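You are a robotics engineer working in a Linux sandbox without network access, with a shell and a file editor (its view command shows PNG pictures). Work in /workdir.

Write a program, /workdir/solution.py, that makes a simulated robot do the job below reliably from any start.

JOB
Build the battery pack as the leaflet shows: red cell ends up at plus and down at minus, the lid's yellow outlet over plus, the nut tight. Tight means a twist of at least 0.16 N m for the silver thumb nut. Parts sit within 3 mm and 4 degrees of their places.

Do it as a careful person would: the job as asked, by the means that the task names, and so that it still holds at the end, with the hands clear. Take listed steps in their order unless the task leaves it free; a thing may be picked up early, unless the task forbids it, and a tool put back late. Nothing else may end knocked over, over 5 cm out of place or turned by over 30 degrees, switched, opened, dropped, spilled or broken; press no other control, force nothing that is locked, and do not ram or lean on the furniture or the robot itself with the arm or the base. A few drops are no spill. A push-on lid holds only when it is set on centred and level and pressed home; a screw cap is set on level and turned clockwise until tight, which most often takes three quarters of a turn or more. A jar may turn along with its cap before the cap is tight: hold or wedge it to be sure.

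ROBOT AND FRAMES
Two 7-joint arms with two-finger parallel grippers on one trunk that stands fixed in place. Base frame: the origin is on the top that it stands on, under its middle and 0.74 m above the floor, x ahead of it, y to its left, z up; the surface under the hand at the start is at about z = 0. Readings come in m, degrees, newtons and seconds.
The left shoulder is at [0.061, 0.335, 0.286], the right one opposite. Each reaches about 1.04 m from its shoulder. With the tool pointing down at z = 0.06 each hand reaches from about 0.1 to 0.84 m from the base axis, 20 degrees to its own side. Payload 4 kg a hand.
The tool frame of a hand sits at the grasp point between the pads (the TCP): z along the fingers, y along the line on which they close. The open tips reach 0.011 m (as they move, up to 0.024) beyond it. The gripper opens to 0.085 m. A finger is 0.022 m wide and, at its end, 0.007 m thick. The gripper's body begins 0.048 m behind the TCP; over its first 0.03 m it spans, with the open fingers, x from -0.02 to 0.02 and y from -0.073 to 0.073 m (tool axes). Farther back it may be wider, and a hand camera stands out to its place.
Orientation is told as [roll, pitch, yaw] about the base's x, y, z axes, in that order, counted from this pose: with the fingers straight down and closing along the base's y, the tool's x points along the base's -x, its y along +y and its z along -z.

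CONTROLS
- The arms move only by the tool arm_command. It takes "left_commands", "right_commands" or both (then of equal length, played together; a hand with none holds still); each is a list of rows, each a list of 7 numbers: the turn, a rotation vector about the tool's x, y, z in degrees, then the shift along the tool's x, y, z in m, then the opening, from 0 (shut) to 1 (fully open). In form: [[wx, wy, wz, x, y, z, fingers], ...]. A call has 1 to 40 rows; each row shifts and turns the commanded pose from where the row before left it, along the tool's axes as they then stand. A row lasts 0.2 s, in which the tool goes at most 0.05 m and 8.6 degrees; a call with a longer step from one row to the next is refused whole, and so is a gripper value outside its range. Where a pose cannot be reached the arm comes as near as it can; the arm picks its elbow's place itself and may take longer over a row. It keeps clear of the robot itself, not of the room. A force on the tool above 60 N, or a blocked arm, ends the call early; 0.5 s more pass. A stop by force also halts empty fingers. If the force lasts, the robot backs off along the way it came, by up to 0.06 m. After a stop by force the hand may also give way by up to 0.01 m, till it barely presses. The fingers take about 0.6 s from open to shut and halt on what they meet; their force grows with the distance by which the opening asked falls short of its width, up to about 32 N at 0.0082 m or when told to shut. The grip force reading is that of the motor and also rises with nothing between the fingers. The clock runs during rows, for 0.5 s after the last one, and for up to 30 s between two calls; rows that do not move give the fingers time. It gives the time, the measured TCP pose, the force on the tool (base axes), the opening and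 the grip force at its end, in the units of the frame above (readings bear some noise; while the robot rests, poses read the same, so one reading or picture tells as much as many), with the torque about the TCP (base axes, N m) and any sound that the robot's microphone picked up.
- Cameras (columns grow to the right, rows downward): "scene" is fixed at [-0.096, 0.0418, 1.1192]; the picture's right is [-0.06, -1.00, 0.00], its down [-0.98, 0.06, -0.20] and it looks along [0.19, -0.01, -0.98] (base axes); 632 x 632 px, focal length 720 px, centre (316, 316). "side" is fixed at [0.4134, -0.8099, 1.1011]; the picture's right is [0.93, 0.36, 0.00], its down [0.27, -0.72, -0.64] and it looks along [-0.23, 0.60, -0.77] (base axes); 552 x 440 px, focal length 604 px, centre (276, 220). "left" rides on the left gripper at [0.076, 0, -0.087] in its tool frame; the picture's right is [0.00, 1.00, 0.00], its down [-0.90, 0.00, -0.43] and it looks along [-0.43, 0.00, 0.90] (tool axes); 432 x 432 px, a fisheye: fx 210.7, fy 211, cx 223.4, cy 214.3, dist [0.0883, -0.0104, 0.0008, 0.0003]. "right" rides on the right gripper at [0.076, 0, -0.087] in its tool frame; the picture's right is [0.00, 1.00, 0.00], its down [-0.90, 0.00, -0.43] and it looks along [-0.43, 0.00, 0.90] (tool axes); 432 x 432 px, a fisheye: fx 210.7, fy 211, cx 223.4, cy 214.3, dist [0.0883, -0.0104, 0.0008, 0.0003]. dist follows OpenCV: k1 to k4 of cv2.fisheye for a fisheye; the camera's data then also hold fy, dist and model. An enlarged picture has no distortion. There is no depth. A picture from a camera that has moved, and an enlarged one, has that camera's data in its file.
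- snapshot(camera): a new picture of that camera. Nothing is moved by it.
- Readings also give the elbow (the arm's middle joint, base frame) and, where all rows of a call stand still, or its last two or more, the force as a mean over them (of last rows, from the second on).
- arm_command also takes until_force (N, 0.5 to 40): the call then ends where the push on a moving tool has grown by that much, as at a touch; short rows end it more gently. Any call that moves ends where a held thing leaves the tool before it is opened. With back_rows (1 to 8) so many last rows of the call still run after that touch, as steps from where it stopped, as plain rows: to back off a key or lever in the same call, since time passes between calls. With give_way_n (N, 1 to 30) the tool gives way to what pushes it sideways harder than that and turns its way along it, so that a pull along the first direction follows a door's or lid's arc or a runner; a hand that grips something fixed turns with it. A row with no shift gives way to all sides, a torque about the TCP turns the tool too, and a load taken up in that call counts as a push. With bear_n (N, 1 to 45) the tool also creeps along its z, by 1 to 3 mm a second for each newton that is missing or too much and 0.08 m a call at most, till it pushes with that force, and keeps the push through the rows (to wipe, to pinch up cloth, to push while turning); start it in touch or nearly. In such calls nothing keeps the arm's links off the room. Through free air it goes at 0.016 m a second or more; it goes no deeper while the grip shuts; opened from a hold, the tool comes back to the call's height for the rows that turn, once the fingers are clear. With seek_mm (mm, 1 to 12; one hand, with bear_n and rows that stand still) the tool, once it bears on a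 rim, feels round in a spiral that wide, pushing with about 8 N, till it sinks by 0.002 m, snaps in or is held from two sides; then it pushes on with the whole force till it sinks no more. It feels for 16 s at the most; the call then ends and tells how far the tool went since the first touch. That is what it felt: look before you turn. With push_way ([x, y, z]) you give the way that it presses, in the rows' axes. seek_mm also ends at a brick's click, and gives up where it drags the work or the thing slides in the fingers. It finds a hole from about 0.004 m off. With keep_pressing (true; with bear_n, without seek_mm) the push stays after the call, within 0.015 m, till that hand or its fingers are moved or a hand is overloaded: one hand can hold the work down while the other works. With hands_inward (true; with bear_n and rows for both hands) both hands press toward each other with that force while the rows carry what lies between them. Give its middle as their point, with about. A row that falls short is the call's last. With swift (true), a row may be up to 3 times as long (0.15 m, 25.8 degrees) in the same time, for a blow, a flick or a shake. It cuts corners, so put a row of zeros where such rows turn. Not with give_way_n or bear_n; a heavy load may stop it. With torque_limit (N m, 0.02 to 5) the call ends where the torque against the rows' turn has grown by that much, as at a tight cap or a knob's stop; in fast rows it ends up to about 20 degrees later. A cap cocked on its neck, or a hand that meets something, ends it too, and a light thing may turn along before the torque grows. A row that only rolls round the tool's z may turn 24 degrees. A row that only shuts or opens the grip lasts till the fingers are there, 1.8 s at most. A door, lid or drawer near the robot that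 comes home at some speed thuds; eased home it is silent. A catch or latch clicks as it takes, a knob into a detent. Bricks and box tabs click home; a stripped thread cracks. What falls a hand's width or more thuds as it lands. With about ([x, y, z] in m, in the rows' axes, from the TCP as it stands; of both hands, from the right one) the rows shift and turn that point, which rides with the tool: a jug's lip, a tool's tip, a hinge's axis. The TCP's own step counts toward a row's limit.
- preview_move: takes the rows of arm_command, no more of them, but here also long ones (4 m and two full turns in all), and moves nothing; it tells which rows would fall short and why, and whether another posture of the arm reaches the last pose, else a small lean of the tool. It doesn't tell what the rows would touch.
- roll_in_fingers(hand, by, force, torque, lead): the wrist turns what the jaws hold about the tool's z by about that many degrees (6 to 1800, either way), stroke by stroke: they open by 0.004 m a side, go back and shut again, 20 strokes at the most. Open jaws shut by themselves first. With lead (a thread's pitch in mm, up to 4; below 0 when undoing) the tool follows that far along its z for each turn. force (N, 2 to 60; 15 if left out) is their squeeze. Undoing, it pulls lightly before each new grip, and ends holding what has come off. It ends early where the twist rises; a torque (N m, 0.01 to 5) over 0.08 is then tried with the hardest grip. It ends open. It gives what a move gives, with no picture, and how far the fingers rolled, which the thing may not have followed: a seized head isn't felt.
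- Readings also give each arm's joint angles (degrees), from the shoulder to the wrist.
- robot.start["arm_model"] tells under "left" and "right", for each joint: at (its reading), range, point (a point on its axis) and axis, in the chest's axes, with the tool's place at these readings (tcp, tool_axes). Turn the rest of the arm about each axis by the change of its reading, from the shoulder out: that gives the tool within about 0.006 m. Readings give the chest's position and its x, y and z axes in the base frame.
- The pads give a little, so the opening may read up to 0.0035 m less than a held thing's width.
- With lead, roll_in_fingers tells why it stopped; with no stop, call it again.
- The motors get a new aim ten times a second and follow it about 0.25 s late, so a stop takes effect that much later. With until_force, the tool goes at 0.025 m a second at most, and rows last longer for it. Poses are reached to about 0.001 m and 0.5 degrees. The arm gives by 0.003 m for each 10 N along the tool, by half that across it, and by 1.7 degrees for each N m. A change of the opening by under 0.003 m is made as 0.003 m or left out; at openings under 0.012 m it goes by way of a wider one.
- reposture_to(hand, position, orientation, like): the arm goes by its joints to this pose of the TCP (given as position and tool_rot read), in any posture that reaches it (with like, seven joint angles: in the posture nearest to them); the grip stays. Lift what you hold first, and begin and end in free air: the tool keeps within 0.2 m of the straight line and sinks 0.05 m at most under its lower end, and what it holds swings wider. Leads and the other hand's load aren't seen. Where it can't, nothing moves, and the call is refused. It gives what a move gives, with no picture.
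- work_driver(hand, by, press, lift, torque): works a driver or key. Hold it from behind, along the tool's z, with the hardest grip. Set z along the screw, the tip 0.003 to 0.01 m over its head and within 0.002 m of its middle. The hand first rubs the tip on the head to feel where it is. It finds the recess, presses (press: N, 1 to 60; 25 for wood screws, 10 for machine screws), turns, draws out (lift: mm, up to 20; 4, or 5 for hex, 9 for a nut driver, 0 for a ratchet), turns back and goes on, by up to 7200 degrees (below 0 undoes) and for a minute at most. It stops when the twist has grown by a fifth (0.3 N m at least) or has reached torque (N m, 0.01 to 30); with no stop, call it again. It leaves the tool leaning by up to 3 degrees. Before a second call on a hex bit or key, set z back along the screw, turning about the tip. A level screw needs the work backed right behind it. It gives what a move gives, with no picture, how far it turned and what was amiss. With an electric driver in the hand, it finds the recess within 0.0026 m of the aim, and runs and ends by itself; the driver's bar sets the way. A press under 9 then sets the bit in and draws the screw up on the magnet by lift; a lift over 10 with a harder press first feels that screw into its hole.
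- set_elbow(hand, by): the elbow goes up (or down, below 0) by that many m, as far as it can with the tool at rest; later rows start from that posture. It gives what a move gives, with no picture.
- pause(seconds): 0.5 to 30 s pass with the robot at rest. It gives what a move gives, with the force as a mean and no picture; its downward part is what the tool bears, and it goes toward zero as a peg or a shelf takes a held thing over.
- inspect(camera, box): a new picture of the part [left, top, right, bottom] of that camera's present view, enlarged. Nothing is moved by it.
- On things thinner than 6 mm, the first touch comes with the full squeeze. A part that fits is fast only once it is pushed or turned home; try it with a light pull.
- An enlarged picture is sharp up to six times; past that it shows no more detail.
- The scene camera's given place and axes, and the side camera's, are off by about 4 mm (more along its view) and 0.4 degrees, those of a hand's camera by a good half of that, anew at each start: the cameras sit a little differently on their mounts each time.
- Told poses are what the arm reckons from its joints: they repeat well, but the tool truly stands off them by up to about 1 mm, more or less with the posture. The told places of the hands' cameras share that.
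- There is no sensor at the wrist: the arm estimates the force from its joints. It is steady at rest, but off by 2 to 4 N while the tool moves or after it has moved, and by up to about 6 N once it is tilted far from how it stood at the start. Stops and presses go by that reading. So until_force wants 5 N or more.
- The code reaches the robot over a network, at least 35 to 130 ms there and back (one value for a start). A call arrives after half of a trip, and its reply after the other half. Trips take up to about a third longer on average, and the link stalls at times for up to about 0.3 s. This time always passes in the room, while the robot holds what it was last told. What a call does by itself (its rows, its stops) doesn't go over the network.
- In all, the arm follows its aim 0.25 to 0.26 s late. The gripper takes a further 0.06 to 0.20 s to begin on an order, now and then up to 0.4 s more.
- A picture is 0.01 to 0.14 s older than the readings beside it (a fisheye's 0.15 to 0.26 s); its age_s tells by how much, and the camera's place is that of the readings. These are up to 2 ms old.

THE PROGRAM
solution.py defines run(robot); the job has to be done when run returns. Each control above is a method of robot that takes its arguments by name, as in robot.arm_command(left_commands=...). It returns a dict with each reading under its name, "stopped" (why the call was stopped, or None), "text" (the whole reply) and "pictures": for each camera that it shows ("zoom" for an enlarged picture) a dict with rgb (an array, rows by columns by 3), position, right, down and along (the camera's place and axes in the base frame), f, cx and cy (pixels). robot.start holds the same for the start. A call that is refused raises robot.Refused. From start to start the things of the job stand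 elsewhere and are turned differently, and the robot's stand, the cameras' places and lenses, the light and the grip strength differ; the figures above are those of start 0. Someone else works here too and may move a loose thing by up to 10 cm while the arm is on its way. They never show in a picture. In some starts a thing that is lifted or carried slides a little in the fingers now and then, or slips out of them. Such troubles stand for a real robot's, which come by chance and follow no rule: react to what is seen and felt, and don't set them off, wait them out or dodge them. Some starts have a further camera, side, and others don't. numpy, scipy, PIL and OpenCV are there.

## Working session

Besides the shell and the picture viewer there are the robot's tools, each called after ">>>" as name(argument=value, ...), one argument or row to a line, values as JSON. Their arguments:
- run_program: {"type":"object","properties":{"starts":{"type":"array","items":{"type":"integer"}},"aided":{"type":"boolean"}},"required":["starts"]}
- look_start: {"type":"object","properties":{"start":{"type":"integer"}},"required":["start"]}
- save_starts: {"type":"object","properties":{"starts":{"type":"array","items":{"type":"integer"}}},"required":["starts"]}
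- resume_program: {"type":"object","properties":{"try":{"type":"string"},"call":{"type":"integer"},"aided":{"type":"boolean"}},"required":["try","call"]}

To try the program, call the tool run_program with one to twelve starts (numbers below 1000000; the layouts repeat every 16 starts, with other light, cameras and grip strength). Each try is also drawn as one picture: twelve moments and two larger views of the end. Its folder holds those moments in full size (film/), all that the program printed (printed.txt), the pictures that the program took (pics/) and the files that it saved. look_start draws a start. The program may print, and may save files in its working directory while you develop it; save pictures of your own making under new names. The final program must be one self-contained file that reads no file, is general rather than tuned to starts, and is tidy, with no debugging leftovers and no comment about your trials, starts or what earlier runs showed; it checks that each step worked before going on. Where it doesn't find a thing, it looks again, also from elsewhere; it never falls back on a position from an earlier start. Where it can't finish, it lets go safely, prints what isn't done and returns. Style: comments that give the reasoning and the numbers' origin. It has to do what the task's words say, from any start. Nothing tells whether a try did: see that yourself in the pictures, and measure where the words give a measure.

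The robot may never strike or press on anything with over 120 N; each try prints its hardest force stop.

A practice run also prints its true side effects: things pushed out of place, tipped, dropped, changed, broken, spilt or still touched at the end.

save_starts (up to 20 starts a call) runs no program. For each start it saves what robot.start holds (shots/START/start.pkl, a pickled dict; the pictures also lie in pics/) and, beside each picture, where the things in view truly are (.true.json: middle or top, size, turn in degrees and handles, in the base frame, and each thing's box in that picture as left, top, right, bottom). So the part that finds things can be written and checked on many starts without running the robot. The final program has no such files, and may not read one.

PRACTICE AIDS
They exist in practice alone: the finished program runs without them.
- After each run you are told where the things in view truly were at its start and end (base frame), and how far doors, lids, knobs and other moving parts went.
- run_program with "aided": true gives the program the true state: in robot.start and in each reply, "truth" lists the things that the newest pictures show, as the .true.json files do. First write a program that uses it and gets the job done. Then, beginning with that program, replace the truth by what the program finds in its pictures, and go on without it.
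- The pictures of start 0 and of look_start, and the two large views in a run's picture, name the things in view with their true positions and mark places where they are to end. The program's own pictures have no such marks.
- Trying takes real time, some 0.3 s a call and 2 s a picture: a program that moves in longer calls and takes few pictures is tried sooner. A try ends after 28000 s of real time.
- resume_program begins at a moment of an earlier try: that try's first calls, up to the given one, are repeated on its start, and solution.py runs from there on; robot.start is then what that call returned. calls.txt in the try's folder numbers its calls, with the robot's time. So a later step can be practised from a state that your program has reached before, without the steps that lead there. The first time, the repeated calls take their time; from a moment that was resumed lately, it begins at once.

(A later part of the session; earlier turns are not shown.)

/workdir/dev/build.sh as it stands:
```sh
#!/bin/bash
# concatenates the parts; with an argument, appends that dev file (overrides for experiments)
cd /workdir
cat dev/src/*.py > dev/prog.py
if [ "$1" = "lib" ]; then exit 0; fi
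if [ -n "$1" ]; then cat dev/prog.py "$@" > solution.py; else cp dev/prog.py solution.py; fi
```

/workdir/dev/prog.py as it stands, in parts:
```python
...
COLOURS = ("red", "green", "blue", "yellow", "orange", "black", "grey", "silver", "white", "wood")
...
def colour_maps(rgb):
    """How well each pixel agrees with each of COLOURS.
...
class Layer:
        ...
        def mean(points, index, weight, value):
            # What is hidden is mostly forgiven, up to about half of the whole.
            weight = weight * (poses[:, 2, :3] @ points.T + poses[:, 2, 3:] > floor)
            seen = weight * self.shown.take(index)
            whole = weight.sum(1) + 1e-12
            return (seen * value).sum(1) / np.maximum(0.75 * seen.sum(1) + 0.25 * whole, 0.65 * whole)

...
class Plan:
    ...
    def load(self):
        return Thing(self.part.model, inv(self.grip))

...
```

```bash
cd /workdir; for s in 32 33 34 36 37 38 39 40 43 44; do echo "== $s  $(grep 'picked w' runs/051_start$s/log.txt | tail -1 | cut -c18-60)"; grep -E 'seat v.* nut|turn_nut' runs/051_start$s/log.txt | sed -E 's/^\[[^]]*\] +//' | cut -c1-110; done; grep -h 'text:' runs/051*/log.txt | sed -E 's/^\[[^]]*\] +//' | sed -E 's/[0-9.]+/N/g' | sort | uniq -c | sort -rn | head -20
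```

```text
== 32    picked w 0.0244 N 38.7 q [89.7 36.4 -2.8 
seat v43 nut h=5.2 m0.80 | true [0.199, 0.02, 0.099] tilt 0 yaw 161.0
seat v44 nut h=5.3 m0.81 | true [0.199, 0.02, 0.099] tilt 0 yaw 161.0
turn_nut h5.3 by 1260 torque 0.20 -> False 980.0 6 [(-98.0, 0.097, 0)] [0.1985, 0.0197, 0.1169] [98.4, 28.6, 4
seat v45 nut h=2.4 m0.93 | true [0.199, 0.02, 0.097] tilt 0 yaw -98.0
seat v46 nut h=2.6 m0.94 | true [0.199, 0.02, 0.097] tilt 0 yaw -98.0
turn_nut h2.6 by 1260 torque 0.20 -> False 980.0 6 [(3.0, 0.094, 0)] [0.1989, 0.02, 0.1131] [99.0, 29.2, 41.9,
seat v47 nut h=-0.1 m0.85 | true [0.199, 0.02, 0.094] tilt 0 yaw 3.0
seat v48 nut h=-0.1 m0.86 | true [0.199, 0.02, 0.094] tilt 0 yaw 3.0
turn_nut h0.0 by 1260 torque 0.20 -> True 95.0 3 [(-105.0, 0.094, 0)] [0.1989, 0.02, 0.1129] [73.9, 25.0, 7.2,
seat v49 nut h=-0.0 m0.76 | true [0.199, 0.02, 0.094] tilt 0 yaw -105.0
turn_nut h0.0 by 60 torque 0.30 -> True 11.0 2 [(-112.0, 0.094, 0)] [0.199, 0.0206, 0.1126] [68.1, 25.3, 0.1, 
turn_nut h0.0 by 60 torque 0.30 -> True 2.0 2 [(-118.0, 0.094, 0)] [0.1991, 0.0203, 0.1137] [69.0, 25.1, 1.1, 
turn_nut h0.0 by 60 torque 0.30 -> True 2.0 2 [(-123.0, 0.094, 0)] [0.1989, 0.0212, 0.114] [69.6, 25.1, 1.8, 1
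turn_nut h0.0 by 60 torque 0.20 -> True 2.0 2 [(-126.0, 0.094, 0)] [0.199, 0.0199, 0.1131] [69.5, 25.1, 1.9, 1
seat v50 nut h=-0.2 m0.74 | true [0.199, 0.02, 0.094] tilt 0 yaw -126.0
== 33    picked w 0.0248 N 32.8 q [ 59.8  16.6  -2
seat v43 nut h=6.1 m0.96 | true [0.299, 0.02, 0.099] tilt 0 yaw -123.0
seat v44 nut h=5.8 m0.96 | true [0.299, 0.02, 0.099] tilt 0 yaw -123.0
turn_nut h5.8 by 1260 torque 0.20 -> False 1000.0 6 [(-43.0, 0.097, 0)] [0.299, 0.0203, 0.1158] [8.3, 49.0, -7
seat v45 nut h=2.4 m0.81 | true [0.299, 0.02, 0.097] tilt 0 yaw -43.0
seat v46 nut h=2.4 m0.82 | true [0.299, 0.02, 0.097] tilt 0 yaw -43.0
turn_nut h2.4 by 1260 torque 0.20 -> False 1000.0 6 [(39.0, 0.094, 0)] [0.2988, 0.0201, 0.1128] [8.9, 49.6, -7
seat v47 nut h=-0.6 m0.83 | true [0.299, 0.02, 0.094] tilt 0 yaw 39.0
seat v48 nut h=-0.4 m0.75 | true [0.299, 0.02, 0.094] tilt 0 yaw 39.0
turn_nut h0.0 by 1260 torque 0.20 -> True 37.0 2 [(-8.0, 0.094, 0)] [0.2991, 0.0204, 0.1134] [53.8, 26.4, 2.5,
seat v49 nut h=-0.8 m0.64 | true [0.299, 0.02, 0.094] tilt 0 yaw -8.0
turn_nut h0.0 by 60 torque 0.30 -> True 18.0 2 [(-32.0, 0.094, 0)] [0.2996, 0.0198, 0.1137] [46.9, 26.9, -7.2,
turn_nut h0.0 by 60 torque 0.30 -> True 2.0 2 [(-38.0, 0.094, 0)] [0.2995, 0.0197, 0.1136] [45.7, 27.0, -9.0, 
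turn_nut h0.0 by 60 torque 0.30 -> True 2.0 2 [(-44.0, 0.094, 0)] [0.2995, 0.0196, 0.1135] [44.6, 27.2, -10.6,
turn_nut h0.0 by 60 torque 0.20 -> True 2.0 2 [(-47.0, 0.094, 0)] [0.2998, 0.0191, 0.113] [43.9, 27.4, -11.4, 
seat v50 nut h=-0.2 m0.77 | true [0.299, 0.02, 0.094] tilt 0 yaw -47.0
== 34    picked w 0.0252 N 35.7 q [ 71.   19.7  -0
seat v55 nut h=4.8 m0.78 | true [0.299, -0.08, 0.099] tilt 0 yaw 4.0
seat v56 nut h=5.4 m0.77 | true [0.299, -0.08, 0.099] tilt 0 yaw 4.0
turn_nut h5.4 by 1260 torque 0.20 -> False 1010.0 6 [(74.0, 0.097, 0)] [0.2988, -0.0802, 0.1168] [97.5, 42.7, 
seat v57 nut h=3.3 m0.94 | true [0.299, -0.08, 0.097] tilt 0 yaw 74.0
seat v58 nut h=3.0 m0.95 | true [0.299, -0.08, 0.097] tilt 0 yaw 74.0
turn_nut h3.0 by 1260 torque 0.20 -> False 1010.0 6 [(144.0, 0.094, 0)] [0.2993, -0.08, 0.1146] [96.5, 42.1, 7
seat v59 nut h=0.9 m0.83 | true [0.299, -0.08, 0.094] tilt 0 yaw 144.0
seat v60 nut h=0.6 m0.80 | true [0.299, -0.08, 0.094] tilt 0 yaw 144.0
turn_nut h0.6 by 1260 torque 0.20 -> True 18.0 2 [(119.0, 0.094, 0)] [0.2994, -0.0801, 0.114] [53.5, 22.1, 9.6
seat v61 nut h=0.2 m0.75 | true [0.299, -0.08, 0.094] tilt 0 yaw 119.0
turn_nut h0.0 by 60 torque 0.30 -> True 12.0 2 [(97.0, 0.094, 0)] [0.2993, -0.0799, 0.114] [51.2, 22.0, 6.9, 1
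turn_nut h0.0 by 60 torque 0.30 -> True 2.0 2 [(89.0, 0.094, 0)] [0.2993, -0.0798, 0.1138] [52.8, 22.0, 8.7, 1
turn_nut h0.0 by 60 torque 0.30 -> True 2.0 2 [(83.0, 0.094, 0)] [0.2989, -0.0802, 0.1133] [53.6, 22.1, 9.7, 1
turn_nut h0.0 by 60 torque 0.20 -> True 2.0 2 [(79.0, 0.094, 0)] [0.299, -0.08, 0.1133] [53.8, 22.2, 10.1, 121
seat v62 nut h=-0.5 m0.79 | true [0.299, -0.08, 0.094] tilt 0 yaw 79.0
== 36    picked w 0.0248 N 27.9 q [ 13.6  22.6   1
seat v46 nut h=None m0.10 | true [0.285, 0.046, 0.01] tilt 45 yaw 142.0
seat v56 nut h=5.7 m0.77 | true [0.249, -0.03, 0.099] tilt 0 yaw 155.0
seat v57 nut h=5.8 m0.74 | true [0.249, -0.03, 0.099] tilt 0 yaw 155.0
turn_nut h5.8 by 1260 torque 0.20 -> False 990.0 6 [(-110.0, 0.097, 0)] [0.2501, -0.0296, 0.1184] [95.4, 28.9,
seat v58 nut h=3.0 m0.95 | true [0.249, -0.03, 0.097] tilt 0 yaw -110.0
seat v59 nut h=3.0 m0.96 | true [0.249, -0.03, 0.097] tilt 0 yaw -110.0
turn_nut h3.0 by 1260 torque 0.20 -> False 990.0 6 [(-19.0, 0.094, 0)] [0.2496, -0.0296, 0.1141] [96.1, 29.8, 
seat v60 nut h=0.5 m0.81 | true [0.249, -0.03, 0.094] tilt 0 yaw -19.0
seat v61 nut h=0.2 m0.81 | true [0.249, -0.03, 0.094] tilt 0 yaw -19.0
turn_nut h0.2 by 1260 torque 0.20 -> True 48.0 2 [(-74.0, 0.094, 0)] [0.2497, -0.0298, 0.113] [54.0, 23.1, -4.
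seat v62 nut h=0.5 m0.77 | true [0.249, -0.03, 0.094] tilt 0 yaw -74.0
turn_nut h0.0 by 60 torque 0.30 -> True 2.0 2 [(-88.0, 0.094, 0)] [0.2494, -0.0294, 0.1136] [59.4, 23.0, 2.5, 
turn_nut h0.0 by 60 torque 0.30 -> True 1.0 2 [(-93.0, 0.094, 0)] [0.2491, -0.0295, 0.1131] [60.0, 23.1, 3.3, 
turn_nut h0.0 by 60 torque 0.30 -> True 31.0 2 [(-95.0, 0.094, 0)] [0.2496, -0.0298, 0.1133] [59.0, 23.0, 1.9,
turn_nut h0.0 by 60 torque 0.20 -> True 2.0 2 [(-95.0, 0.094, 0)] [0.2492, -0.0295, 0.1142] [59.3, 22.9, 2.0, 
seat v63 nut h=0.0 m0.74 | true [0.249, -0.03, 0.094] tilt 0 yaw -95.0
== 37    picked w 0.0245 N 33.4 q [ 62.3  19.5  -1
seat v47 nut h=5.1 m0.91 | true [0.299, -0.08, 0.099] tilt 0 yaw -163.0
seat v48 nut h=5.5 m0.85 | true [0.299, -0.08, 0.099] tilt 0 yaw -163.0
turn_nut h5.5 by 1260 torque 0.20 -> False 990.0 6 [(-73.0, 0.097, 0)] [0.2991, -0.0798, 0.1161] [24.0, 52.7, 
seat v49 nut h=2.3 m0.73 | true [0.299, -0.08, 0.097] tilt 0 yaw -73.0
seat v50 nut h=2.2 m0.73 | true [0.299, -0.08, 0.097] tilt 0 yaw -73.0
turn_nut h2.2 by 1260 torque 0.20 -> False 990.0 6 [(17.0, 0.094, 0)] [0.2992, -0.0789, 0.1134] [24.3, 52.7, -
seat v51 nut h=-0.2 m0.74 | true [0.299, -0.08, 0.094] tilt 0 yaw 17.0
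seat v52 nut h=-0.3 m0.75 | true [0.299, -0.08, 0.094] tilt 0 yaw 17.0
turn_nut h0.0 by 1260 torque 0.20 -> True 94.0 3 [(-83.0, 0.094, 0)] [0.299, -0.0794, 0.1122] [52.5, 35.5, -10
seat v53 nut h=-0.5 m0.85 | true [0.299, -0.08, 0.094] tilt 0 yaw -83.0
turn_nut h0.0 by 60 torque 0.30 -> True 12.0 2 [(-85.0, 0.094, 0)] [0.2985, -0.0796, 0.1134] [57.8, 34.8, -2.8
turn_nut h0.0 by 60 torque 0.30 -> True 2.0 2 [(-88.0, 0.094, 0)] [0.2996, -0.0803, 0.1125] [57.0, 35.0, -3.9,
turn_nut h0.0 by 60 torque 0.30 -> True 2.0 2 [(-89.0, 0.094, 0)] [0.2992, -0.0796, 0.1143] [56.3, 34.9, -4.9,
turn_nut h0.0 by 60 torque 0.20 -> True 2.0 2 [(-89.0, 0.094, 0)] [0.2994, -0.0793, 0.1137] [55.7, 34.9, -5.9,
seat v54 nut h=0.1 m0.83 | true [0.299, -0.08, 0.094] tilt 0 yaw -89.0
== 38    picked w 0.0244 N 24.3 q [-50.3  31.3   2
seat v51 nut h=5.8 m0.91 | true [0.249, -0.53, 0.099] tilt 0 yaw -136.0
seat v52 nut h=5.9 m0.90 | true [0.249, -0.53, 0.099] tilt 0 yaw -136.0
turn_nut h5.9 by 1260 torque 0.20 -> False 1030.0 6 [(-85.0, 0.097, 0)] [0.2486, -0.5297, 0.1176] [12.2, 53.5,
seat v53 nut h=2.6 m0.77 | true [0.249, -0.53, 0.097] tilt 0 yaw -85.0
seat v54 nut h=2.1 m0.81 | true [0.249, -0.53, 0.097] tilt 0 yaw -85.0
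turn_nut h2.1 by 1260 torque 0.20 -> True 992.0 7 [(-27.0, 0.094, 0)] [0.2481, -0.5299, 0.1128] [10.5, 36.4, 8
seat v55 nut h=0.5 m0.89 | true [0.249, -0.53, 0.094] tilt 0 yaw -27.0
turn_nut h0.0 by 60 torque 0.30 -> True 2.0 2 [(-45.0, 0.094, 0)] [0.2487, -0.5303, 0.1131] [-44.2, 15.4, 3.7,
turn_nut h0.0 by 60 torque 0.30 -> True 2.0 2 [(-49.0, 0.094, 0)] [0.2487, -0.5304, 0.1139] [-42.5, 15.3, 5.5,
turn_nut h0.0 by 60 torque 0.30 -> True 22.0 2 [(-52.0, 0.094, 0)] [0.2486, -0.5301, 0.1138] [-35.7, 15.2, 13.
turn_nut h0.0 by 60 torque 0.20 -> True 2.0 2 [(-53.0, 0.094, 0)] [0.2485, -0.53, 0.1138] [-34.9, 15.2, 14.4, 
seat v56 nut h=0.3 m0.87 | true [0.249, -0.53, 0.094] tilt 0 yaw -53.0
== 39    picked w 0.0249 N 43.0 q [ 62.1  16.6   0
seat v56 nut h=4.7 m0.95 | true [0.299, 0.02, 0.099] tilt 0 yaw -91.0
seat v57 nut h=5.0 m0.93 | true [0.299, 0.02, 0.099] tilt 0 yaw -91.0
turn_nut h5.0 by 1260 torque 0.20 -> False 1000.0 6 [(-11.0, 0.097, 0)] [0.2995, 0.0201, 0.1167] [7.7, 49.6, -
seat v58 nut h=2.7 m0.85 | true [0.299, 0.02, 0.097] tilt 0 yaw -11.0
seat v59 nut h=3.4 m0.78 | true [0.299, 0.02, 0.097] tilt 0 yaw -11.0
turn_nut h3.4 by 1260 torque 0.20 -> False 1000.0 6 [(70.0, 0.094, 0)] [0.2998, 0.0196, 0.114] [8.7, 50.0, -72
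seat v60 nut h=0.6 m0.80 | true [0.299, 0.02, 0.094] tilt 0 yaw 70.0
seat v61 nut h=0.5 m0.80 | true [0.299, 0.02, 0.094] tilt 0 yaw 70.0
turn_nut h0.5 by 1260 torque 0.20 -> True 37.0 2 [(21.0, 0.094, 0)] [0.2991, 0.0203, 0.1142] [53.1, 26.2, 1.6,
seat v62 nut h=-0.2 m0.72 | true [0.299, 0.02, 0.094] tilt 0 yaw 21.0
turn_nut h0.0 by 60 torque 0.30 -> True 11.0 2 [(2.0, 0.094, 0)] [0.2996, 0.0199, 0.1136] [48.2, 26.8, -5.6, 1
turn_nut h0.0 by 60 torque 0.30 -> True 2.0 2 [(-5.0, 0.094, 0)] [0.2995, 0.0198, 0.1135] [46.7, 26.9, -7.6, 1
turn_nut h0.0 by 60 torque 0.30 -> True 2.0 2 [(-11.0, 0.094, 0)] [0.2995, 0.0195, 0.1131] [45.3, 27.2, -9.4, 
turn_nut h0.0 by 60 torque 0.20 -> True 2.0 2 [(-13.0, 0.094, 0)] [0.2994, 0.0202, 0.1138] [44.9, 27.1, -9.9, 
seat v63 nut h=0.4 m0.91 | true [0.299, 0.02, 0.094] tilt 0 yaw -13.0
== 40    picked w 0.0246 N 44.1 q [ 10.9  27.6   0
seat v43 nut h=5.2 m0.95 | true [0.299, -0.53, 0.099] tilt 0 yaw -106.0
seat v44 nut h=5.3 m0.95 | true [0.299, -0.53, 0.099] tilt 0 yaw -106.0
turn_nut h5.3 by 1260 torque 0.20 -> False 1020.0 6 [(-46.0, 0.097, 0)] [0.2987, -0.5292, 0.1154] [15.0, 46.6,
seat v45 nut h=2.1 m0.84 | true [0.299, -0.53, 0.097] tilt 0 yaw -46.0
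seat v46 nut h=2.4 m0.85 | true [0.299, -0.53, 0.097] tilt 0 yaw -46.0
turn_nut h2.4 by 1260 torque 0.20 -> False 1020.0 6 [(12.0, 0.094, 0)] [0.2986, -0.5292, 0.1137] [15.8, 46.9, 
seat v47 nut h=-0.2 m0.81 | true [0.299, -0.53, 0.094] tilt 0 yaw 12.0
seat v48 nut h=-0.3 m0.79 | true [0.299, -0.53, 0.094] tilt 0 yaw 12.0
turn_nut h0.0 by 1260 torque 0.20 -> True 2.0 2 [(0.0, 0.094, 0)] [0.2989, -0.5302, 0.1135] [-37.1, 18.7, 3.7,
seat v49 nut h=0.3 m0.67 | true [0.299, -0.53, 0.094] tilt 0 yaw 0.0
turn_nut h0.0 by 60 torque 0.30 -> True 11.0 2 [(-11.0, 0.094, 0)] [0.2987, -0.5298, 0.1138] [-37.2, 18.8, 3.6
turn_nut h0.0 by 60 torque 0.30 -> True 2.0 2 [(-19.0, 0.094, 0)] [0.2994, -0.5301, 0.114] [-35.7, 18.8, 5.6, 
turn_nut h0.0 by 60 torque 0.30 -> True 2.0 2 [(-25.0, 0.094, 0)] [0.2993, -0.5301, 0.114] [-34.3, 18.9, 7.3, 
turn_nut h0.0 by 60 torque 0.20 -> True 2.0 2 [(-29.0, 0.094, 0)] [0.2991, -0.5301, 0.114] [-33.6, 18.9, 8.1, 
seat v50 nut h=0.1 m0.77 | true [0.299, -0.53, 0.094] tilt 0 yaw -29.0
== 43    picked w 0.0244 N 39.3 q [ 58.5  13.1  -2
seat v60 nut h=6.2 m0.95 | true [0.299, -0.08, 0.099] tilt 0 yaw -74.0
seat v61 nut h=5.8 m0.96 | true [0.299, -0.08, 0.099] tilt 0 yaw -74.0
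turn_nut h5.8 by 1260 torque 0.20 -> False 990.0 6 [(16.0, 0.097, 0)] [0.2983, -0.0793, 0.1173] [24.1, 51.9, -
seat v62 nut h=2.1 m0.74 | true [0.299, -0.079, 0.097] tilt 0 yaw 16.0
seat v63 nut h=2.1 m0.74 | true [0.299, -0.079, 0.097] tilt 0 yaw 16.0
turn_nut h2.1 by 1260 torque 0.20 -> False 990.0 6 [(106.0, 0.094, 0)] [0.299, -0.0795, 0.1131] [24.8, 52.8, -
seat v64 nut h=-0.4 m0.74 | true [0.299, -0.08, 0.094] tilt 0 yaw 106.0
seat v65 nut h=-0.3 m0.72 | true [0.299, -0.08, 0.094] tilt 0 yaw 106.0
turn_nut h0.0 by 1260 torque 0.20 -> True 38.0 2 [(58.0, 0.094, 0)] [0.2992, -0.0792, 0.1134] [60.6, 34.5, 2.0
seat v66 nut h=-0.2 m0.73 | true [0.299, -0.08, 0.094] tilt 0 yaw 58.0
turn_nut h0.0 by 60 torque 0.30 -> True 2.0 2 [(45.0, 0.094, 0)] [0.2992, -0.0796, 0.114] [57.0, 34.7, -4.1, 9
turn_nut h0.0 by 60 torque 0.30 -> True 11.0 2 [(41.0, 0.094, 0)] [0.2997, -0.0801, 0.114] [53.1, 35.4, -10.0,
turn_nut h0.0 by 60 torque 0.30 -> True 2.0 2 [(36.0, 0.094, 0)] [0.2986, -0.0794, 0.1138] [52.1, 35.5, -11.6,
turn_nut h0.0 by 60 torque 0.20 -> True 2.0 2 [(32.0, 0.094, 0)] [0.2987, -0.0794, 0.1138] [51.5, 35.6, -12.5,
seat v67 nut h=0.2 m0.82 | true [0.299, -0.08, 0.094] tilt 0 yaw 32.0
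== 44    picked w 0.0252 N 22.1 q [79.3 35.5 -1.5 
seat v43 nut h=5.2 m0.88 | true [0.299, 0.02, 0.099] tilt 0 yaw -118.0
seat v44 nut h=5.1 m0.87 | true [0.299, 0.02, 0.099] tilt 0 yaw -118.0
turn_nut h5.1 by 1260 torque 0.20 -> False 1000.0 6 [(-37.0, 0.097, 0)] [0.2982, 0.0193, 0.1166] [97.3, 43.5, 
seat v45 nut h=2.9 m0.90 | true [0.299, 0.02, 0.097] tilt 0 yaw -37.0
seat v46 nut h=2.2 m0.91 | true [0.299, 0.02, 0.097] tilt 0 yaw -37.0
turn_nut h2.2 by 1260 torque 0.20 -> False 1000.0 6 [(43.0, 0.094, 0)] [0.2997, 0.0199, 0.1134] [96.4, 44.0, 6
seat v47 nut h=-0.1 m0.89 | true [0.299, 0.02, 0.094] tilt 0 yaw 43.0
seat v48 nut h=-0.1 m0.89 | true [0.299, 0.02, 0.094] tilt 0 yaw 43.0
turn_nut h0.0 by 1260 torque 0.20 -> True 38.0 2 [(-8.0, 0.094, 0)] [0.299, 0.0202, 0.1134] [51.3, 30.2, -6.0,
seat v49 nut h=-0.3 m0.87 | true [0.299, 0.02, 0.094] tilt 0 yaw -8.0
turn_nut h0.0 by 60 torque 0.30 -> True 43.0 2 [(-27.0, 0.094, 0)] [0.2988, 0.0208, 0.1134] [56.0, 29.6, 0.7, 
turn_nut h0.0 by 60 torque 0.30 -> True 29.0 2 [(-33.0, 0.094, 0)] [0.2993, 0.0198, 0.1125] [61.7, 29.6, 9.0, 
turn_nut h0.0 by 60 torque 0.30 -> False 60.0 1 [(-35.0, 0.094, 0)] [0.2984, 0.0194, 0.1136] [64.3, 29.6, 12.7
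turn_nut h0.0 by 60 torque 0.20 -> True 2.0 2 [(-35.0, 0.094, 0)] [0.2994, 0.0203, 0.1136] [65.1, 29.8, 13.3, 
seat v50 nut h=-0.3 m0.72 | true [0.299, 0.02, 0.094] tilt 0 yaw -35.0
      3 text: heard: thud
      1 text: the right tool went since the first touch: [-N, -N, N]
```

```bash
cd /workdir; dev/build.sh; rm -rf dev/src_v7; cp -r dev/src dev/src_v7; cp solution.py dev/final_v7.py; tail -30 solution.py; md5sum solution.py
```

```text
        missing = [f"{len(self.bench.open_seats(model))} x {model.name} not in place"
                   for model in PARTS if self.bench.open_seats(model)]
        return missing + ["the nut not tightened"] * (not self.is_tight)


def attempt(action):
    """Tells whether the action went through.

    A refused call, or a fit that fails on a poor picture, counts as a setback
    too: whatever happens, the hand has to let go and the outcome be told.
    """
    try:
        action()
    except Exception as error:
        print(f"{type(error).__name__}: {error}")
        return False
    return True


def run(robot):
    job = Job(robot)
    for _ in range(MOST_STEPS):
        if not attempt(job.step):
            attempt(job.let_go)
            attempt(job.take_stock)
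        if job.is_tight or job.is_hopeless():
            break
    attempt(job.let_go)
    attempt(job.park_both)
    print("Not done: " + "; ".join(job.undone()) if job.undone() else "The pack is built and the nut is tight.")
70f50f5794e2b81e9e4646fb5b8169f0  solution.py
```

>>> run_program(
  starts=[1280,1281,1282,1283,1284,1285,1286,1287,1288,1289,1290,1291],
)

```text
start 1280: the program ran to its end; ended at 753 s after 311 calls; force stops 0; side effects: none; picture: runs/052_start1280/film.png
truly, at the start (base frame, m): green cell middle [0.386, 0.209, 0.035], turned 85.0 degrees; green cell middle [0.254, 0.226, 0.041], turned 96.0 degrees; green cell middle [0.264, 0.135, 0.041], turned 96.0 degrees; green cell middle [0.269, 0.089, 0.041], turned 96.0 degrees; blue cell spacer middle [0.075, -0.164, 0.006], turned -108.0 degrees; black contact lid middle [0.288, -0.185, 0.011], turned -60.0 degrees; silver thumb nut middle [0.045, 0.177, 0.008], turned -47.0 degrees; leaflet middle [0.504, -0.046, 0.133], turned -94.0 degrees; white pack shell middle [0.199, 0.02, 0.049], turned -90.0 degrees; wooden cell rack middle [0.261, 0.157, 0.015], turned -84.0 degrees; leaflet middle [0.487, 0.64, 0.133], turned -90.0 degrees; wound stator middle [0.179, 0.53, 0.016], turned -90.0 degrees
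truly, at the end (base frame, m): green cell middle [0.199, 0.002, 0.043], turned 11.0 degrees; green cell middle [0.2, -0.022, 0.043], turned 35.0 degrees; green cell middle [0.199, 0.062, 0.043], turned 19.0 degrees; green cell middle [0.199, 0.037, 0.043], turned 90.0 degrees; blue cell spacer middle [0.199, 0.02, 0.062], turned -89.0 degrees; black contact lid middle [0.2, 0.02, 0.083], turned -89.0 degrees; silver thumb nut middle [0.199, 0.02, 0.094], turned -107.0 degrees; leaflet middle [0.487, 0.64, 0.133], turned -90.0 degrees; wound stator middle [0.179, 0.53, 0.016], turned -90.0 degrees; ball bearing middle [0.274, 0.86, 0.024], turned -90.0 degrees
The pack is built and the nut is tight.

start 1281: the program ran to its end; ended at 1232 s after 549 calls; force stops 0; side effects: none; picture: runs/052_start1281/film.png
truly, at the start (base frame, m): 
truly, at the end (base frame, m): green cell middle [0.3, 0.002, 0.043], turned 149.0 degrees; green cell middle [0.3, -0.022, 0.043], turned -30.0 degrees; green cell middle [0.299, 0.062, 0.043], turned 135.0 degrees; green cell middle [0.299, 0.037, 0.043], turned 43.0 degrees; blue cell spacer middle [0.3, 0.02, 0.062], turned -90.0 degrees; black contact lid middle [0.299, 0.02, 0.083], turned -89.0 degrees; silver thumb nut middle [0.299, 0.02, 0.094], turned -25.0 degrees; wound stator middle [0.279, 0.53, 0.016], turned -90.0 degrees; leaflet middle [0.587, 0.64, 0.133], turned -90.0 degrees; red motor bell middle [0.279, 0.85, 0.024], turned -70.0 degrees
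Setback: the cell slipped out of the fingers
Setback: the cell slipped out of the fingers
Setback: the cell slipped out of the fingers
Setback: the cell slipped out of the fingers
Setback: the cell slipped out of the fingers
Setback: the cell slipped out of the fingers
Setback: the spacer slipped out of the fingers
The pack is built and the nut is tight.

start 1282: the program ran to its end; ended at 770 s after 333 calls; force stops 0; side effects: none; picture: runs/052_start1282/film.png
truly, at the start (base frame, m): green cell middle [0.405, 0.171, 0.035], turned -155.0 degrees; green cell middle [0.311, 0.184, 0.041], turned 89.0 degrees; green cell middle [0.374, 0.115, 0.035], turned -95.0 degrees; green cell middle [0.309, 0.046, 0.041], turned 89.0 degrees; blue cell spacer middle [0.163, -0.211, 0.006], turned -60.0 degrees; black contact lid middle [0.396, -0.216, 0.011], turned -7.0 degrees; silver thumb nut middle [0.171, 0.001, 0.008], turned 111.0 degrees; leaflet middle [0.575, -0.004, 0.133], turned -88.0 degrees; wooden cell rack middle [0.31, 0.115, 0.015], turned -91.0 degrees; leaflet middle [0.587, 0.54, 0.133], turned -90.0 degrees; white pack shell middle [0.299, -0.08, 0.049], turned -90.0 degrees; wound stator middle [0.279, 0.43, 0.016], turned -90.0 degrees
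truly, at the end (base frame, m): green cell middle [0.299, -0.038, 0.043], turned -125.0 degrees; green cell middle [0.299, -0.122, 0.043], turned 136.0 degrees; green cell middle [0.299, -0.097, 0.043], turned -60.0 degrees; green cell middle [0.299, -0.063, 0.043], turned 123.0 degrees; blue cell spacer middle [0.299, -0.08, 0.062], turned -89.0 degrees; black contact lid middle [0.299, -0.08, 0.083], turned -90.0 degrees; silver thumb nut middle [0.299, -0.08, 0.094], turned 107.0 degrees; wound stator middle [0.279, 0.43, 0.016], turned -90.0 degrees; red motor bell middle [0.279, 0.75, 0.024], turned -70.0 degrees; ball bearing middle [0.374, 0.76, 0.024], turned -90.0 degrees; leaflet middle [0.587, 0.54, 0.133], turned -90.0 degrees; gold shaft nut middle [0.374, 0.81, 0.028], turned 90.0 degrees; bearing peg board middle [0.374, 0.81, 0.013], turned -90.0 degrees
Setback: the cell slipped out of the fingers
The pack is built and the nut is tight.

start 1283: the program ran to its end; ended at 738 s after 299 calls; force stops 0; side effects: none; picture: runs/052_start1283/film.png
truly, at the start (base frame, m): 
truly, at the end (base frame, m): green cell middle [0.199, -0.597, 0.043], turned 172.0 degrees; green cell middle [0.199, -0.563, 0.043], turned -27.0 degrees; green cell middle [0.199, -0.538, 0.043], turned -137.0 degrees; green cell middle [0.2, -0.622, 0.043], turned 11.0 degrees; blue cell spacer middle [0.199, -0.58, 0.062], turned -89.0 degrees; black contact lid middle [0.199, -0.58, 0.083], turned -90.0 degrees; silver thumb nut middle [0.199, -0.58, 0.094], turned -139.0 degrees; leaflet middle [0.488, 0.04, 0.133], turned -90.0 degrees; wound stator middle [0.179, -0.07, 0.016], turned -90.0 degrees; ball bearing middle [0.274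, 0.36, 0.024], turned -90.0 degrees; spring clamp middle [0.481, 0.589, 0.013], turned 125.0 degrees; gold shaft nut middle [0.274, 0.31, 0.028], turned 90.0 degrees; wooden cell rack middle [0.234, -0.343, 0.015], turned -99.0 degrees; bearing peg board middle [0.274, 0.31, 0.013], turned -90.0 degrees
The pack is built and the nut is tight.

start 1284: the program ran to its end; ended at 823 s after 339 calls; force stops 0; side effects: none; picture: runs/052_start1284/film.png
truly, at the start (base frame, m): green cell middle [0.36, 0.192, 0.035], turned 87.0 degrees; green cell middle [0.284, 0.239, 0.041], turned 90.0 degrees; green cell middle [0.321, 0.021, 0.035], turned 57.0 degrees; green cell middle [0.284, 0.101, 0.041], turned 90.0 degrees; blue cell spacer middle [0.112, -0.154, 0.006], turned -103.0 degrees; black contact lid middle [0.405, -0.234, 0.011], turned 106.0 degrees; silver thumb nut middle [0.104, 0.027, 0.008], turned -7.0 degrees; leaflet middle [0.502, 0.066, 0.133], turned -94.0 degrees; wooden cell rack middle [0.284, 0.17, 0.015], turned -90.0 degrees; white pack shell middle [0.249, -0.03, 0.049], turned -90.0 degrees; wound stator middle [0.229, 0.48, 0.016], turned -90.0 degrees
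truly, at the end (base frame, m): green cell middle [0.249, 0.012, 0.043], turned 113.0 degrees; green cell middle [0.249, -0.013, 0.043], turned 139.0 degrees; green cell middle [0.249, -0.048, 0.043], turned 97.0 degrees; green cell middle [0.25, -0.072, 0.043], turned 153.0 degrees; blue cell spacer middle [0.249, -0.03, 0.062], turned -89.0 degrees; black contact lid middle [0.25, -0.03, 0.083], turned -89.0 degrees; silver thumb nut middle [0.249, -0.03, 0.094], turned -17.0 degrees; wound stator middle [0.229, 0.48, 0.016], turned -90.0 degrees; leaflet middle [0.538, 0.59, 0.133], turned -90.0 degrees; ball bearing middle [0.324, 0.81, 0.024], turned -90.0 degrees; red motor bell middle [0.229, 0.8, 0.024], turned -70.0 degrees; gold shaft nut middle [0.324, 0.86, 0.028], turned 90.0 degrees
The pack is built and the nut is tight.

start 1285: the program ran to its end; ended at 807 s after 334 calls; force stops 0; side effects: none; picture: runs/052_start1285/film.png
truly, at the start (base frame, m): green cell middle [0.279, 0.223, 0.035], turned 145.0 degrees; green cell middle [0.374, 0.072, 0.041], turned 89.0 degrees; green cell middle [0.311, 0.166, 0.035], turned 105.0 degrees; green cell middle [0.371, -0.066, 0.041], turned 89.0 degrees; blue cell spacer middle [0.311, -0.299, 0.006], turned -89.0 degrees; black contact lid middle [0.361, -0.163, 0.011], turned 72.0 degrees; silver thumb nut middle [0.212, 0.018, 0.008], turned -73.0 degrees; leaflet middle [0.602, -0.206, 0.133], turned -84.0 degrees; wooden cell rack middle [0.373, 0.003, 0.015], turned -91.0 degrees; white pack shell middle [0.299, -0.08, 0.049], turned -90.0 degrees; wound stator middle [0.279, 0.43, 0.016], turned -90.0 degrees; leaflet middle [0.587, 0.54, 0.133], turned -90.0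 degrees
truly, at the end (base frame, m): green cell middle [0.3, -0.097, 0.043], turned 174.0 degrees; green cell middle [0.3, -0.122, 0.043], turned 148.0 degrees; green cell middle [0.299, -0.038, 0.043], turned 120.0 degrees; green cell middle [0.299, -0.062, 0.043], turned 142.0 degrees; blue cell spacer middle [0.3, -0.08, 0.062], turned -90.0 degrees; black contact lid middle [0.3, -0.08, 0.083], turned -89.0 degrees; silver thumb nut middle [0.299, -0.08, 0.094], turned -88.0 degrees; wound stator middle [0.279, 0.43, 0.016], turned -90.0 degrees; red motor bell middle [0.279, 0.75, 0.024], turned -70.0 degrees; ball bearing middle [0.374, 0.76, 0.024], turned -90.0 degrees; leaflet middle [0.587, 0.54, 0.133], turned -90.0 degrees; gold shaft nut middle [0.374, 0.81, 0.028], turned 90.0 degrees; bearing peg board middle [0.374, 0.81, 0.013], turned -90.0 degrees
Setback: the lid is no longer where it was
The pack is built and the nut is tight.

start 1286: the program ran to its end; ended at 705 s after 302 calls; force stops 0; side effects: none; picture: runs/052_start1286/film.png
truly, at the start (base frame, m): green cell middle [0.366, -0.44, 0.041], turned 105.0 degrees; green cell middle [0.354, -0.395, 0.041], turned 105.0 degrees; green cell middle [0.37, -0.335, 0.035], turned -103.0 degrees; green cell middle [0.39, -0.528, 0.041], turned 105.0 degrees; blue cell spacer middle [0.338, -0.658, 0.006], turned -119.0 degrees; black contact lid middle [0.41, -0.834, 0.011], turned -44.0 degrees; silver thumb nut middle [0.223, -0.387, 0.008], turned -2.0 degrees; leaflet middle [0.538, 0.09, 0.133], turned -90.0 degrees; white pack shell middle [0.249, -0.53, 0.049], turned -90.0 degrees; wound stator middle [0.229, -0.02, 0.016], turned -90.0 degrees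; wooden cell rack middle [0.372, -0.462, 0.015], turned -75.0 degrees; leaflet middle [0.554, -0.551, 0.133], turned -89.0 degrees
truly, at the end (base frame, m): green cell middle [0.249, -0.488, 0.043], turned 64.0 degrees; green cell middle [0.25, -0.572, 0.043], turned 31.0 degrees; green cell middle [0.249, -0.547, 0.043], turned 132.0 degrees; green cell middle [0.249, -0.512, 0.043], turned 62.0 degrees; blue cell spacer middle [0.249, -0.53, 0.062], turned -89.0 degrees; black contact lid middle [0.249, -0.53, 0.083], turned -89.0 degrees; silver thumb nut middle [0.249, -0.53, 0.094], turned -60.0 degrees; wound stator middle [0.229, -0.02, 0.016], turned -90.0 degrees; ball bearing middle [0.324, 0.41, 0.024], turned -90.0 degrees; gold shaft nut middle [0.324, 0.36, 0.028], turned 90.0 degrees; bearing peg board middle [0.324, 0.36, 0.013], turned -90.0 degrees; leaflet middle [0.538, 0.09, 0.133], turned -90.0 degrees; ball bearing middle [0.324, 0.31, 0.024], turned -90.0 degrees; spring clamp middle [0.531, 0.639, 0.013], turned 125.0 degrees; red motor bell middle [0.229, 0.3, 0.024], turned -70.0 degrees
The pack is built and the nut is tight.

start 1287: the program ran to its end; ended at 978 s after 449 calls; force stops 0; side effects: none; picture: runs/052_start1287/film.png
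truly, at the start (base frame, m): green cell middle [0.19, 0.181, 0.035], turned 146.0 degrees; green cell middle [0.416, 0.288, 0.041], turned 64.0 degrees; green cell middle [0.376, 0.206, 0.041], turned 64.0 degrees; green cell middle [0.355, 0.164, 0.041], turned 64.0 degrees; blue cell spacer middle [0.21, -0.113, 0.006], turned -84.0 degrees; black contact lid middle [0.37, -0.142, 0.011], turned -9.0 degrees; silver thumb nut middle [0.211, 0.05, 0.008], turned 2.0 degrees; white pack shell middle [0.299, 0.02, 0.049], turned -90.0 degrees; leaflet middle [0.575, -0.047, 0.133], turned -90.0 degrees; wooden cell rack middle [0.386, 0.226, 0.015], turned -116.0 degrees; wound stator middle [0.279, 0.53, 0.016], turned -90.0 degrees; leaflet middle [0.587, 0.64, 0.133], turned -90.0 degrees
truly, at the end (base frame, m): green cell middle [0.299, 0.062, 0.043], turned 110.0 degrees; green cell middle [0.299, 0.038, 0.043], turned -9.0 degrees; green cell middle [0.299, 0.003, 0.043], turned 39.0 degrees; green cell middle [0.3, -0.022, 0.043], turned 80.0 degrees; blue cell spacer middle [0.299, 0.02, 0.062], turned -89.0 degrees; black contact lid middle [0.299, 0.02, 0.083], turned -89.0 degrees; silver thumb nut middle [0.299, 0.02, 0.094], turned -10.0 degrees; wound stator middle [0.279, 0.53, 0.016], turned -90.0 degrees; leaflet middle [0.587, 0.64, 0.133], turned -90.0 degrees; red motor bell middle [0.279, 0.85, 0.024], turned -70.0 degrees
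Setback: the cell slipped out of the fingers
Setback: the cell slipped out of the fingers
Setback: the cell slipped out of the fingers
Setback: the spacer is no longer where it was
Setback: the lid slipped out of the fingers
The pack is built and the nut is tight.

start 1288: the program ran to its end; ended at 735 s after 312 calls; force stops 0; side effects: none; picture: runs/052_start1288/film.png
truly, at the start (base frame, m): green cell middle [0.471, -0.349, 0.035], turned -18.0 degrees; green cell middle [0.334, -0.261, 0.041], turned 90.0 degrees; green cell middle [0.427, -0.4, 0.035], turned 128.0 degrees; green cell middle [0.334, -0.399, 0.041], turned 90.0 degrees; blue cell spacer middle [0.231, -0.709, 0.006], turned -74.0 degrees; black contact lid middle [0.413, -0.727, 0.011], turned -149.0 degrees; silver thumb nut middle [0.249, -0.336, 0.008], turned 29.0 degrees; wound stator middle [0.279, -0.02, 0.016], turned -90.0 degrees; leaflet middle [0.588, 0.09, 0.133], turned -90.0 degrees; white pack shell middle [0.299, -0.53, 0.049], turned -90.0 degrees; wooden cell rack middle [0.334, -0.33, 0.015], turned -90.0 degrees
truly, at the end (base frame, m): green cell middle [0.299, -0.487, 0.043], turned -112.0 degrees; green cell middle [0.3, -0.572, 0.043], turned 7.0 degrees; green cell middle [0.3, -0.547, 0.043], turned 34.0 degrees; green cell middle [0.3, -0.512, 0.043], turned 41.0 degrees; blue cell spacer middle [0.299, -0.53, 0.062], turned -90.0 degrees; black contact lid middle [0.3, -0.53, 0.083], turned -90.0 degrees; silver thumb nut middle [0.299, -0.53, 0.094], turned -27.0 degrees; wound stator middle [0.279, -0.02, 0.016], turned -90.0 degrees; ball bearing middle [0.374, 0.41, 0.024], turned -90.0 degrees; gold shaft nut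 middle [0.374, 0.36, 0.028], turned 90.0 degrees; bearing peg board middle [0.374, 0.36, 0.013], turned -90.0 degrees; wooden cell rack middle [0.334, -0.33, 0.015], turned -90.0 degrees; ball bearing middle [0.374, 0.31, 0.024], turned -90.0 degrees; red motor bell middle [0.279, 0.3, 0.024], turned -70.0 degrees; leaflet middle [0.588, 0.09, 0.133], turned -90.0 degrees
The pack is built and the nut is tight.

start 1289: the program ran to its end; ended at 792 s after 327 calls; force stops 0; side effects: none; picture: runs/052_start1289/film.png
truly, at the start (base frame, m): 
truly, at the end (base frame, m): green cell middle [0.249, -0.388, 0.043], turned -124.0 degrees; green cell middle [0.249, -0.412, 0.043], turned -10.0 degrees; green cell middle [0.25, -0.447, 0.043], turned -32.0 degrees; green cell middle [0.25, -0.472, 0.043], turned -19.0 degrees; blue cell spacer middle [0.249, -0.43, 0.062], turned -89.0 degrees; black contact lid middle [0.25, -0.43, 0.083], turned -89.0 degrees; silver thumb nut middle [0.249, -0.43, 0.094], turned 65.0 degrees; ball bearing middle [0.324, 0.51, 0.024], turned -90.0 degrees; gold shaft nut middle [0.324, 0.46, 0.028], turned 90.0 degrees; wooden cell rack middle [0.239, -0.202, 0.015], turned -96.0 degrees; bearing peg board middle [0.324, 0.46, 0.013], turned -90.0 degrees; ball bearing middle [0.324, 0.41, 0.024], turned -90.0 degrees; red motor bell middle [0.229, 0.4, 0.024], turned -70.0 degrees; wound stator middle [0.229, 0.08, 0.016], turned -90.0 degrees
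Setback: the spacer is no longer where it was
The pack is built and the nut is tight.

start 1290: the program ran to its end; ended at 746 s after 317 calls; force stops 0; side effects: none; picture: runs/052_start1290/film.png
truly, at the start (base frame, m): 
truly, at the end (base frame, m): green cell middle [0.249, 0.012, 0.043], turned 10.0 degrees; green cell middle [0.249, -0.012, 0.043], turned 122.0 degrees; green cell middle [0.249, -0.047, 0.043], turned -140.0 degrees; green cell middle [0.25, -0.072, 0.043], turned 131.0 degrees; blue cell spacer middle [0.249, -0.03, 0.062], turned -89.0 degrees; black contact lid middle [0.25, -0.03, 0.083], turned -89.0 degrees; silver thumb nut middle [0.249, -0.03, 0.094], turned -91.0 degrees; wound stator middle [0.229, 0.48, 0.016], turned -90.0 degrees; leaflet middle [0.537, 0.59, 0.133], turned -90.0 degrees; ball bearing middle [0.324, 0.81, 0.024], turned -90.0 degrees; red motor bell middle [0.229, 0.8, 0.024], turned -70.0 degrees; gold shaft nut middle [0.324, 0.86, 0.028], turned 90.0 degrees
The pack is built and the nut is tight.

start 1291: the program ran to its end; ended at 825 s after 333 calls; force stops 0; side effects: none; picture: runs/052_start1291/film.png
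truly, at the start (base frame, m): green cell middle [0.313, 0.113, 0.035], turned 171.0 degrees; green cell middle [0.394, 0.216, 0.041], turned 93.0 degrees; green cell middle [0.172, -0.027, 0.035], turned -66.0 degrees; green cell middle [0.402, 0.078, 0.041], turned 93.0 degrees; blue cell spacer middle [0.168, -0.15, 0.006], turned -101.0 degrees; black contact lid middle [0.41, -0.165, 0.011], turned -155.0 degrees; silver thumb nut middle [0.111, 0.005, 0.008], turned 87.0 degrees; wooden cell rack middle [0.398, 0.147, 0.015], turned -87.0 degrees; leaflet middle [0.608, -0.011, 0.133], turned -85.0 degrees; white pack shell middle [0.299, -0.08, 0.049], turned -90.0 degrees; wound stator middle [0.279, 0.43, 0.016], turned -90.0 degrees
truly, at the end (base frame, m): green cell middle [0.299, -0.038, 0.043], turned -157.0 degrees; green cell middle [0.299, -0.122, 0.043], turned 143.0 degrees; green cell middle [0.299, -0.098, 0.043], turned -48.0 degrees; green cell middle [0.299, -0.063, 0.043], turned 164.0 degrees; blue cell spacer middle [0.299, -0.08, 0.062], turned -89.0 degrees; black contact lid middle [0.299, -0.08, 0.083], turned -89.0 degrees; silver thumb nut middle [0.299, -0.08, 0.094], turned -3.0 degrees; wound stator middle [0.279, 0.43, 0.016], turned -90.0 degrees; red motor bell middle [0.279, 0.75, 0.024], turned -70.0 degrees; ball bearing middle [0.374, 0.76, 0.024], turned -90.0 degrees; leaflet middle [0.588, 0.54, 0.133], turned -90.0 degrees; gold shaft nut middle [0.374, 0.81, 0.028], turned 90.0 degrees; bearing peg board middle [0.374, 0.81, 0.013], turned -90.0 degrees
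The pack is built and the nut is tight.
```

```bash
cd /workdir; ls runs/052_start1281 runs/052_start1281/film; ls runs/052_start1281/pics | head -8; ls runs/052_start1281/pics | wc -l; head -20 runs/052_start1281/calls.txt | cut -c1-150
```

```text
runs/052_start1281:
calls.txt
film
film.png
pics
printed.txt
solution.py

runs/052_start1281/film:
00_0s.png
01_43s.png
02_83s.png
03_141s.png
04_198s.png
05_275s.png
06_386s.png
07_534s.png
08_698s.png
09_864s.png
10_1095s.png
11_1232s.png
000_left.json
000_left.png
000_right.json
000_right.png
000_scene.json
000_scene.png
000_side.json
000_side.png
190
1 0.1 s inspect
2 8.3 s reposture_to
3 9.7 s arm_command
4 14.3 s reposture_to
5 18.9 s reposture_to
6 20.3 s arm_command
7 20.4 s inspect
8 20.6 s inspect
9 20.9 s inspect
10 21.1 s inspect
11 24.4 s inspect
12 32.0 s reposture_to
13 35.7 s reposture_to
14 37.1 s arm_command
15 37.3 s inspect
16 41.3 s reposture_to
17 42.9 s arm_command
18 43.0 s inspect
19 48.5 s reposture_to
20 49.9 s arm_command
```

View /workdir/runs/052_start1281/film.png

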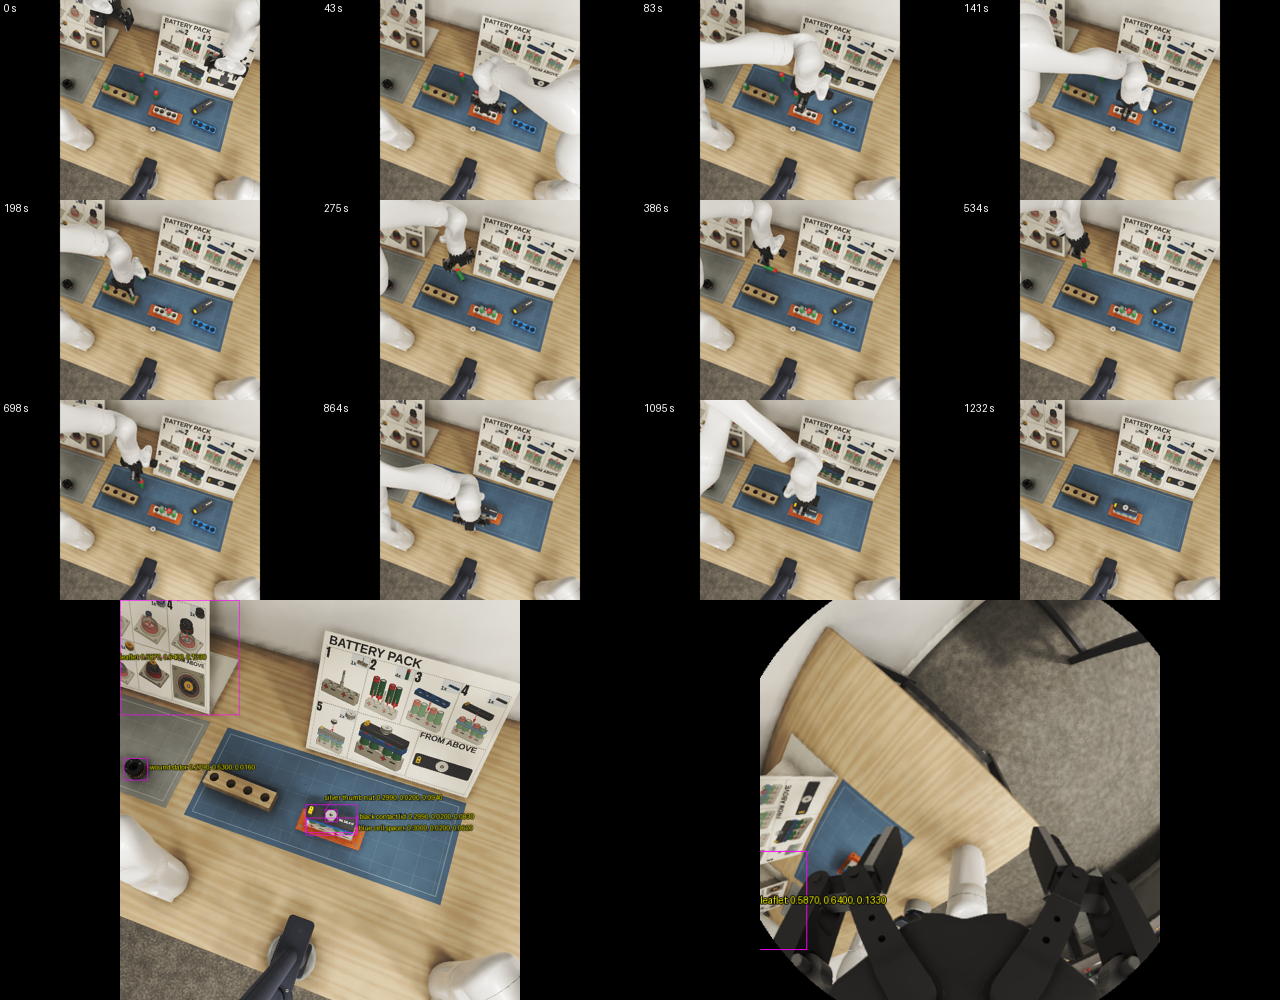

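```bash
cd /workdir; cat > dev/pol.py <<'E'
"""sheet: for each try the last close picture of the pack that shows the spacer uncovered"""
import sys,glob,json,cv2,numpy as np,re
sys.path.insert(0,'/workdir/dev')
from prog import colour_maps,COLOURS
out=[]
for d in sorted(glob.glob('/workdir/runs/%s_*'%sys.argv[1])):
    best=None
    for f in sorted(glob.glob(d+'/pics/*.png')):
        j=json.load(open(f[:-3]+'json'))
        if j['position'][2]>.3: continue
        im=cv2.imread(f); s=cv2.resize(im,(100,100),interpolation=cv2.INTER_AREA)[:,:,::-1].astype(np.float32)
        m=colour_maps(s)[:,25:75,15:85].mean((1,2)); v=min(m[0],m[1],m[2])
        if v>.012: best=im
    im=cv2.resize(best,(380,380)) if best is not None else np.zeros((380,380,3),np.uint8)
    cv2.putText(im,d.split('start')[1],(5,25),0,.8,(255,255,0),2); out.append(im)
while len(out)%4: out.append(np.zeros_like(out[0]))
cv2.imwrite('/workdir/view/a.png',np.vstack([np.hstack(out[i:i+4]) for i in range(0,len(out),4)]))
E
python3 dev/pol.py 052
```

```text
(no output)
```

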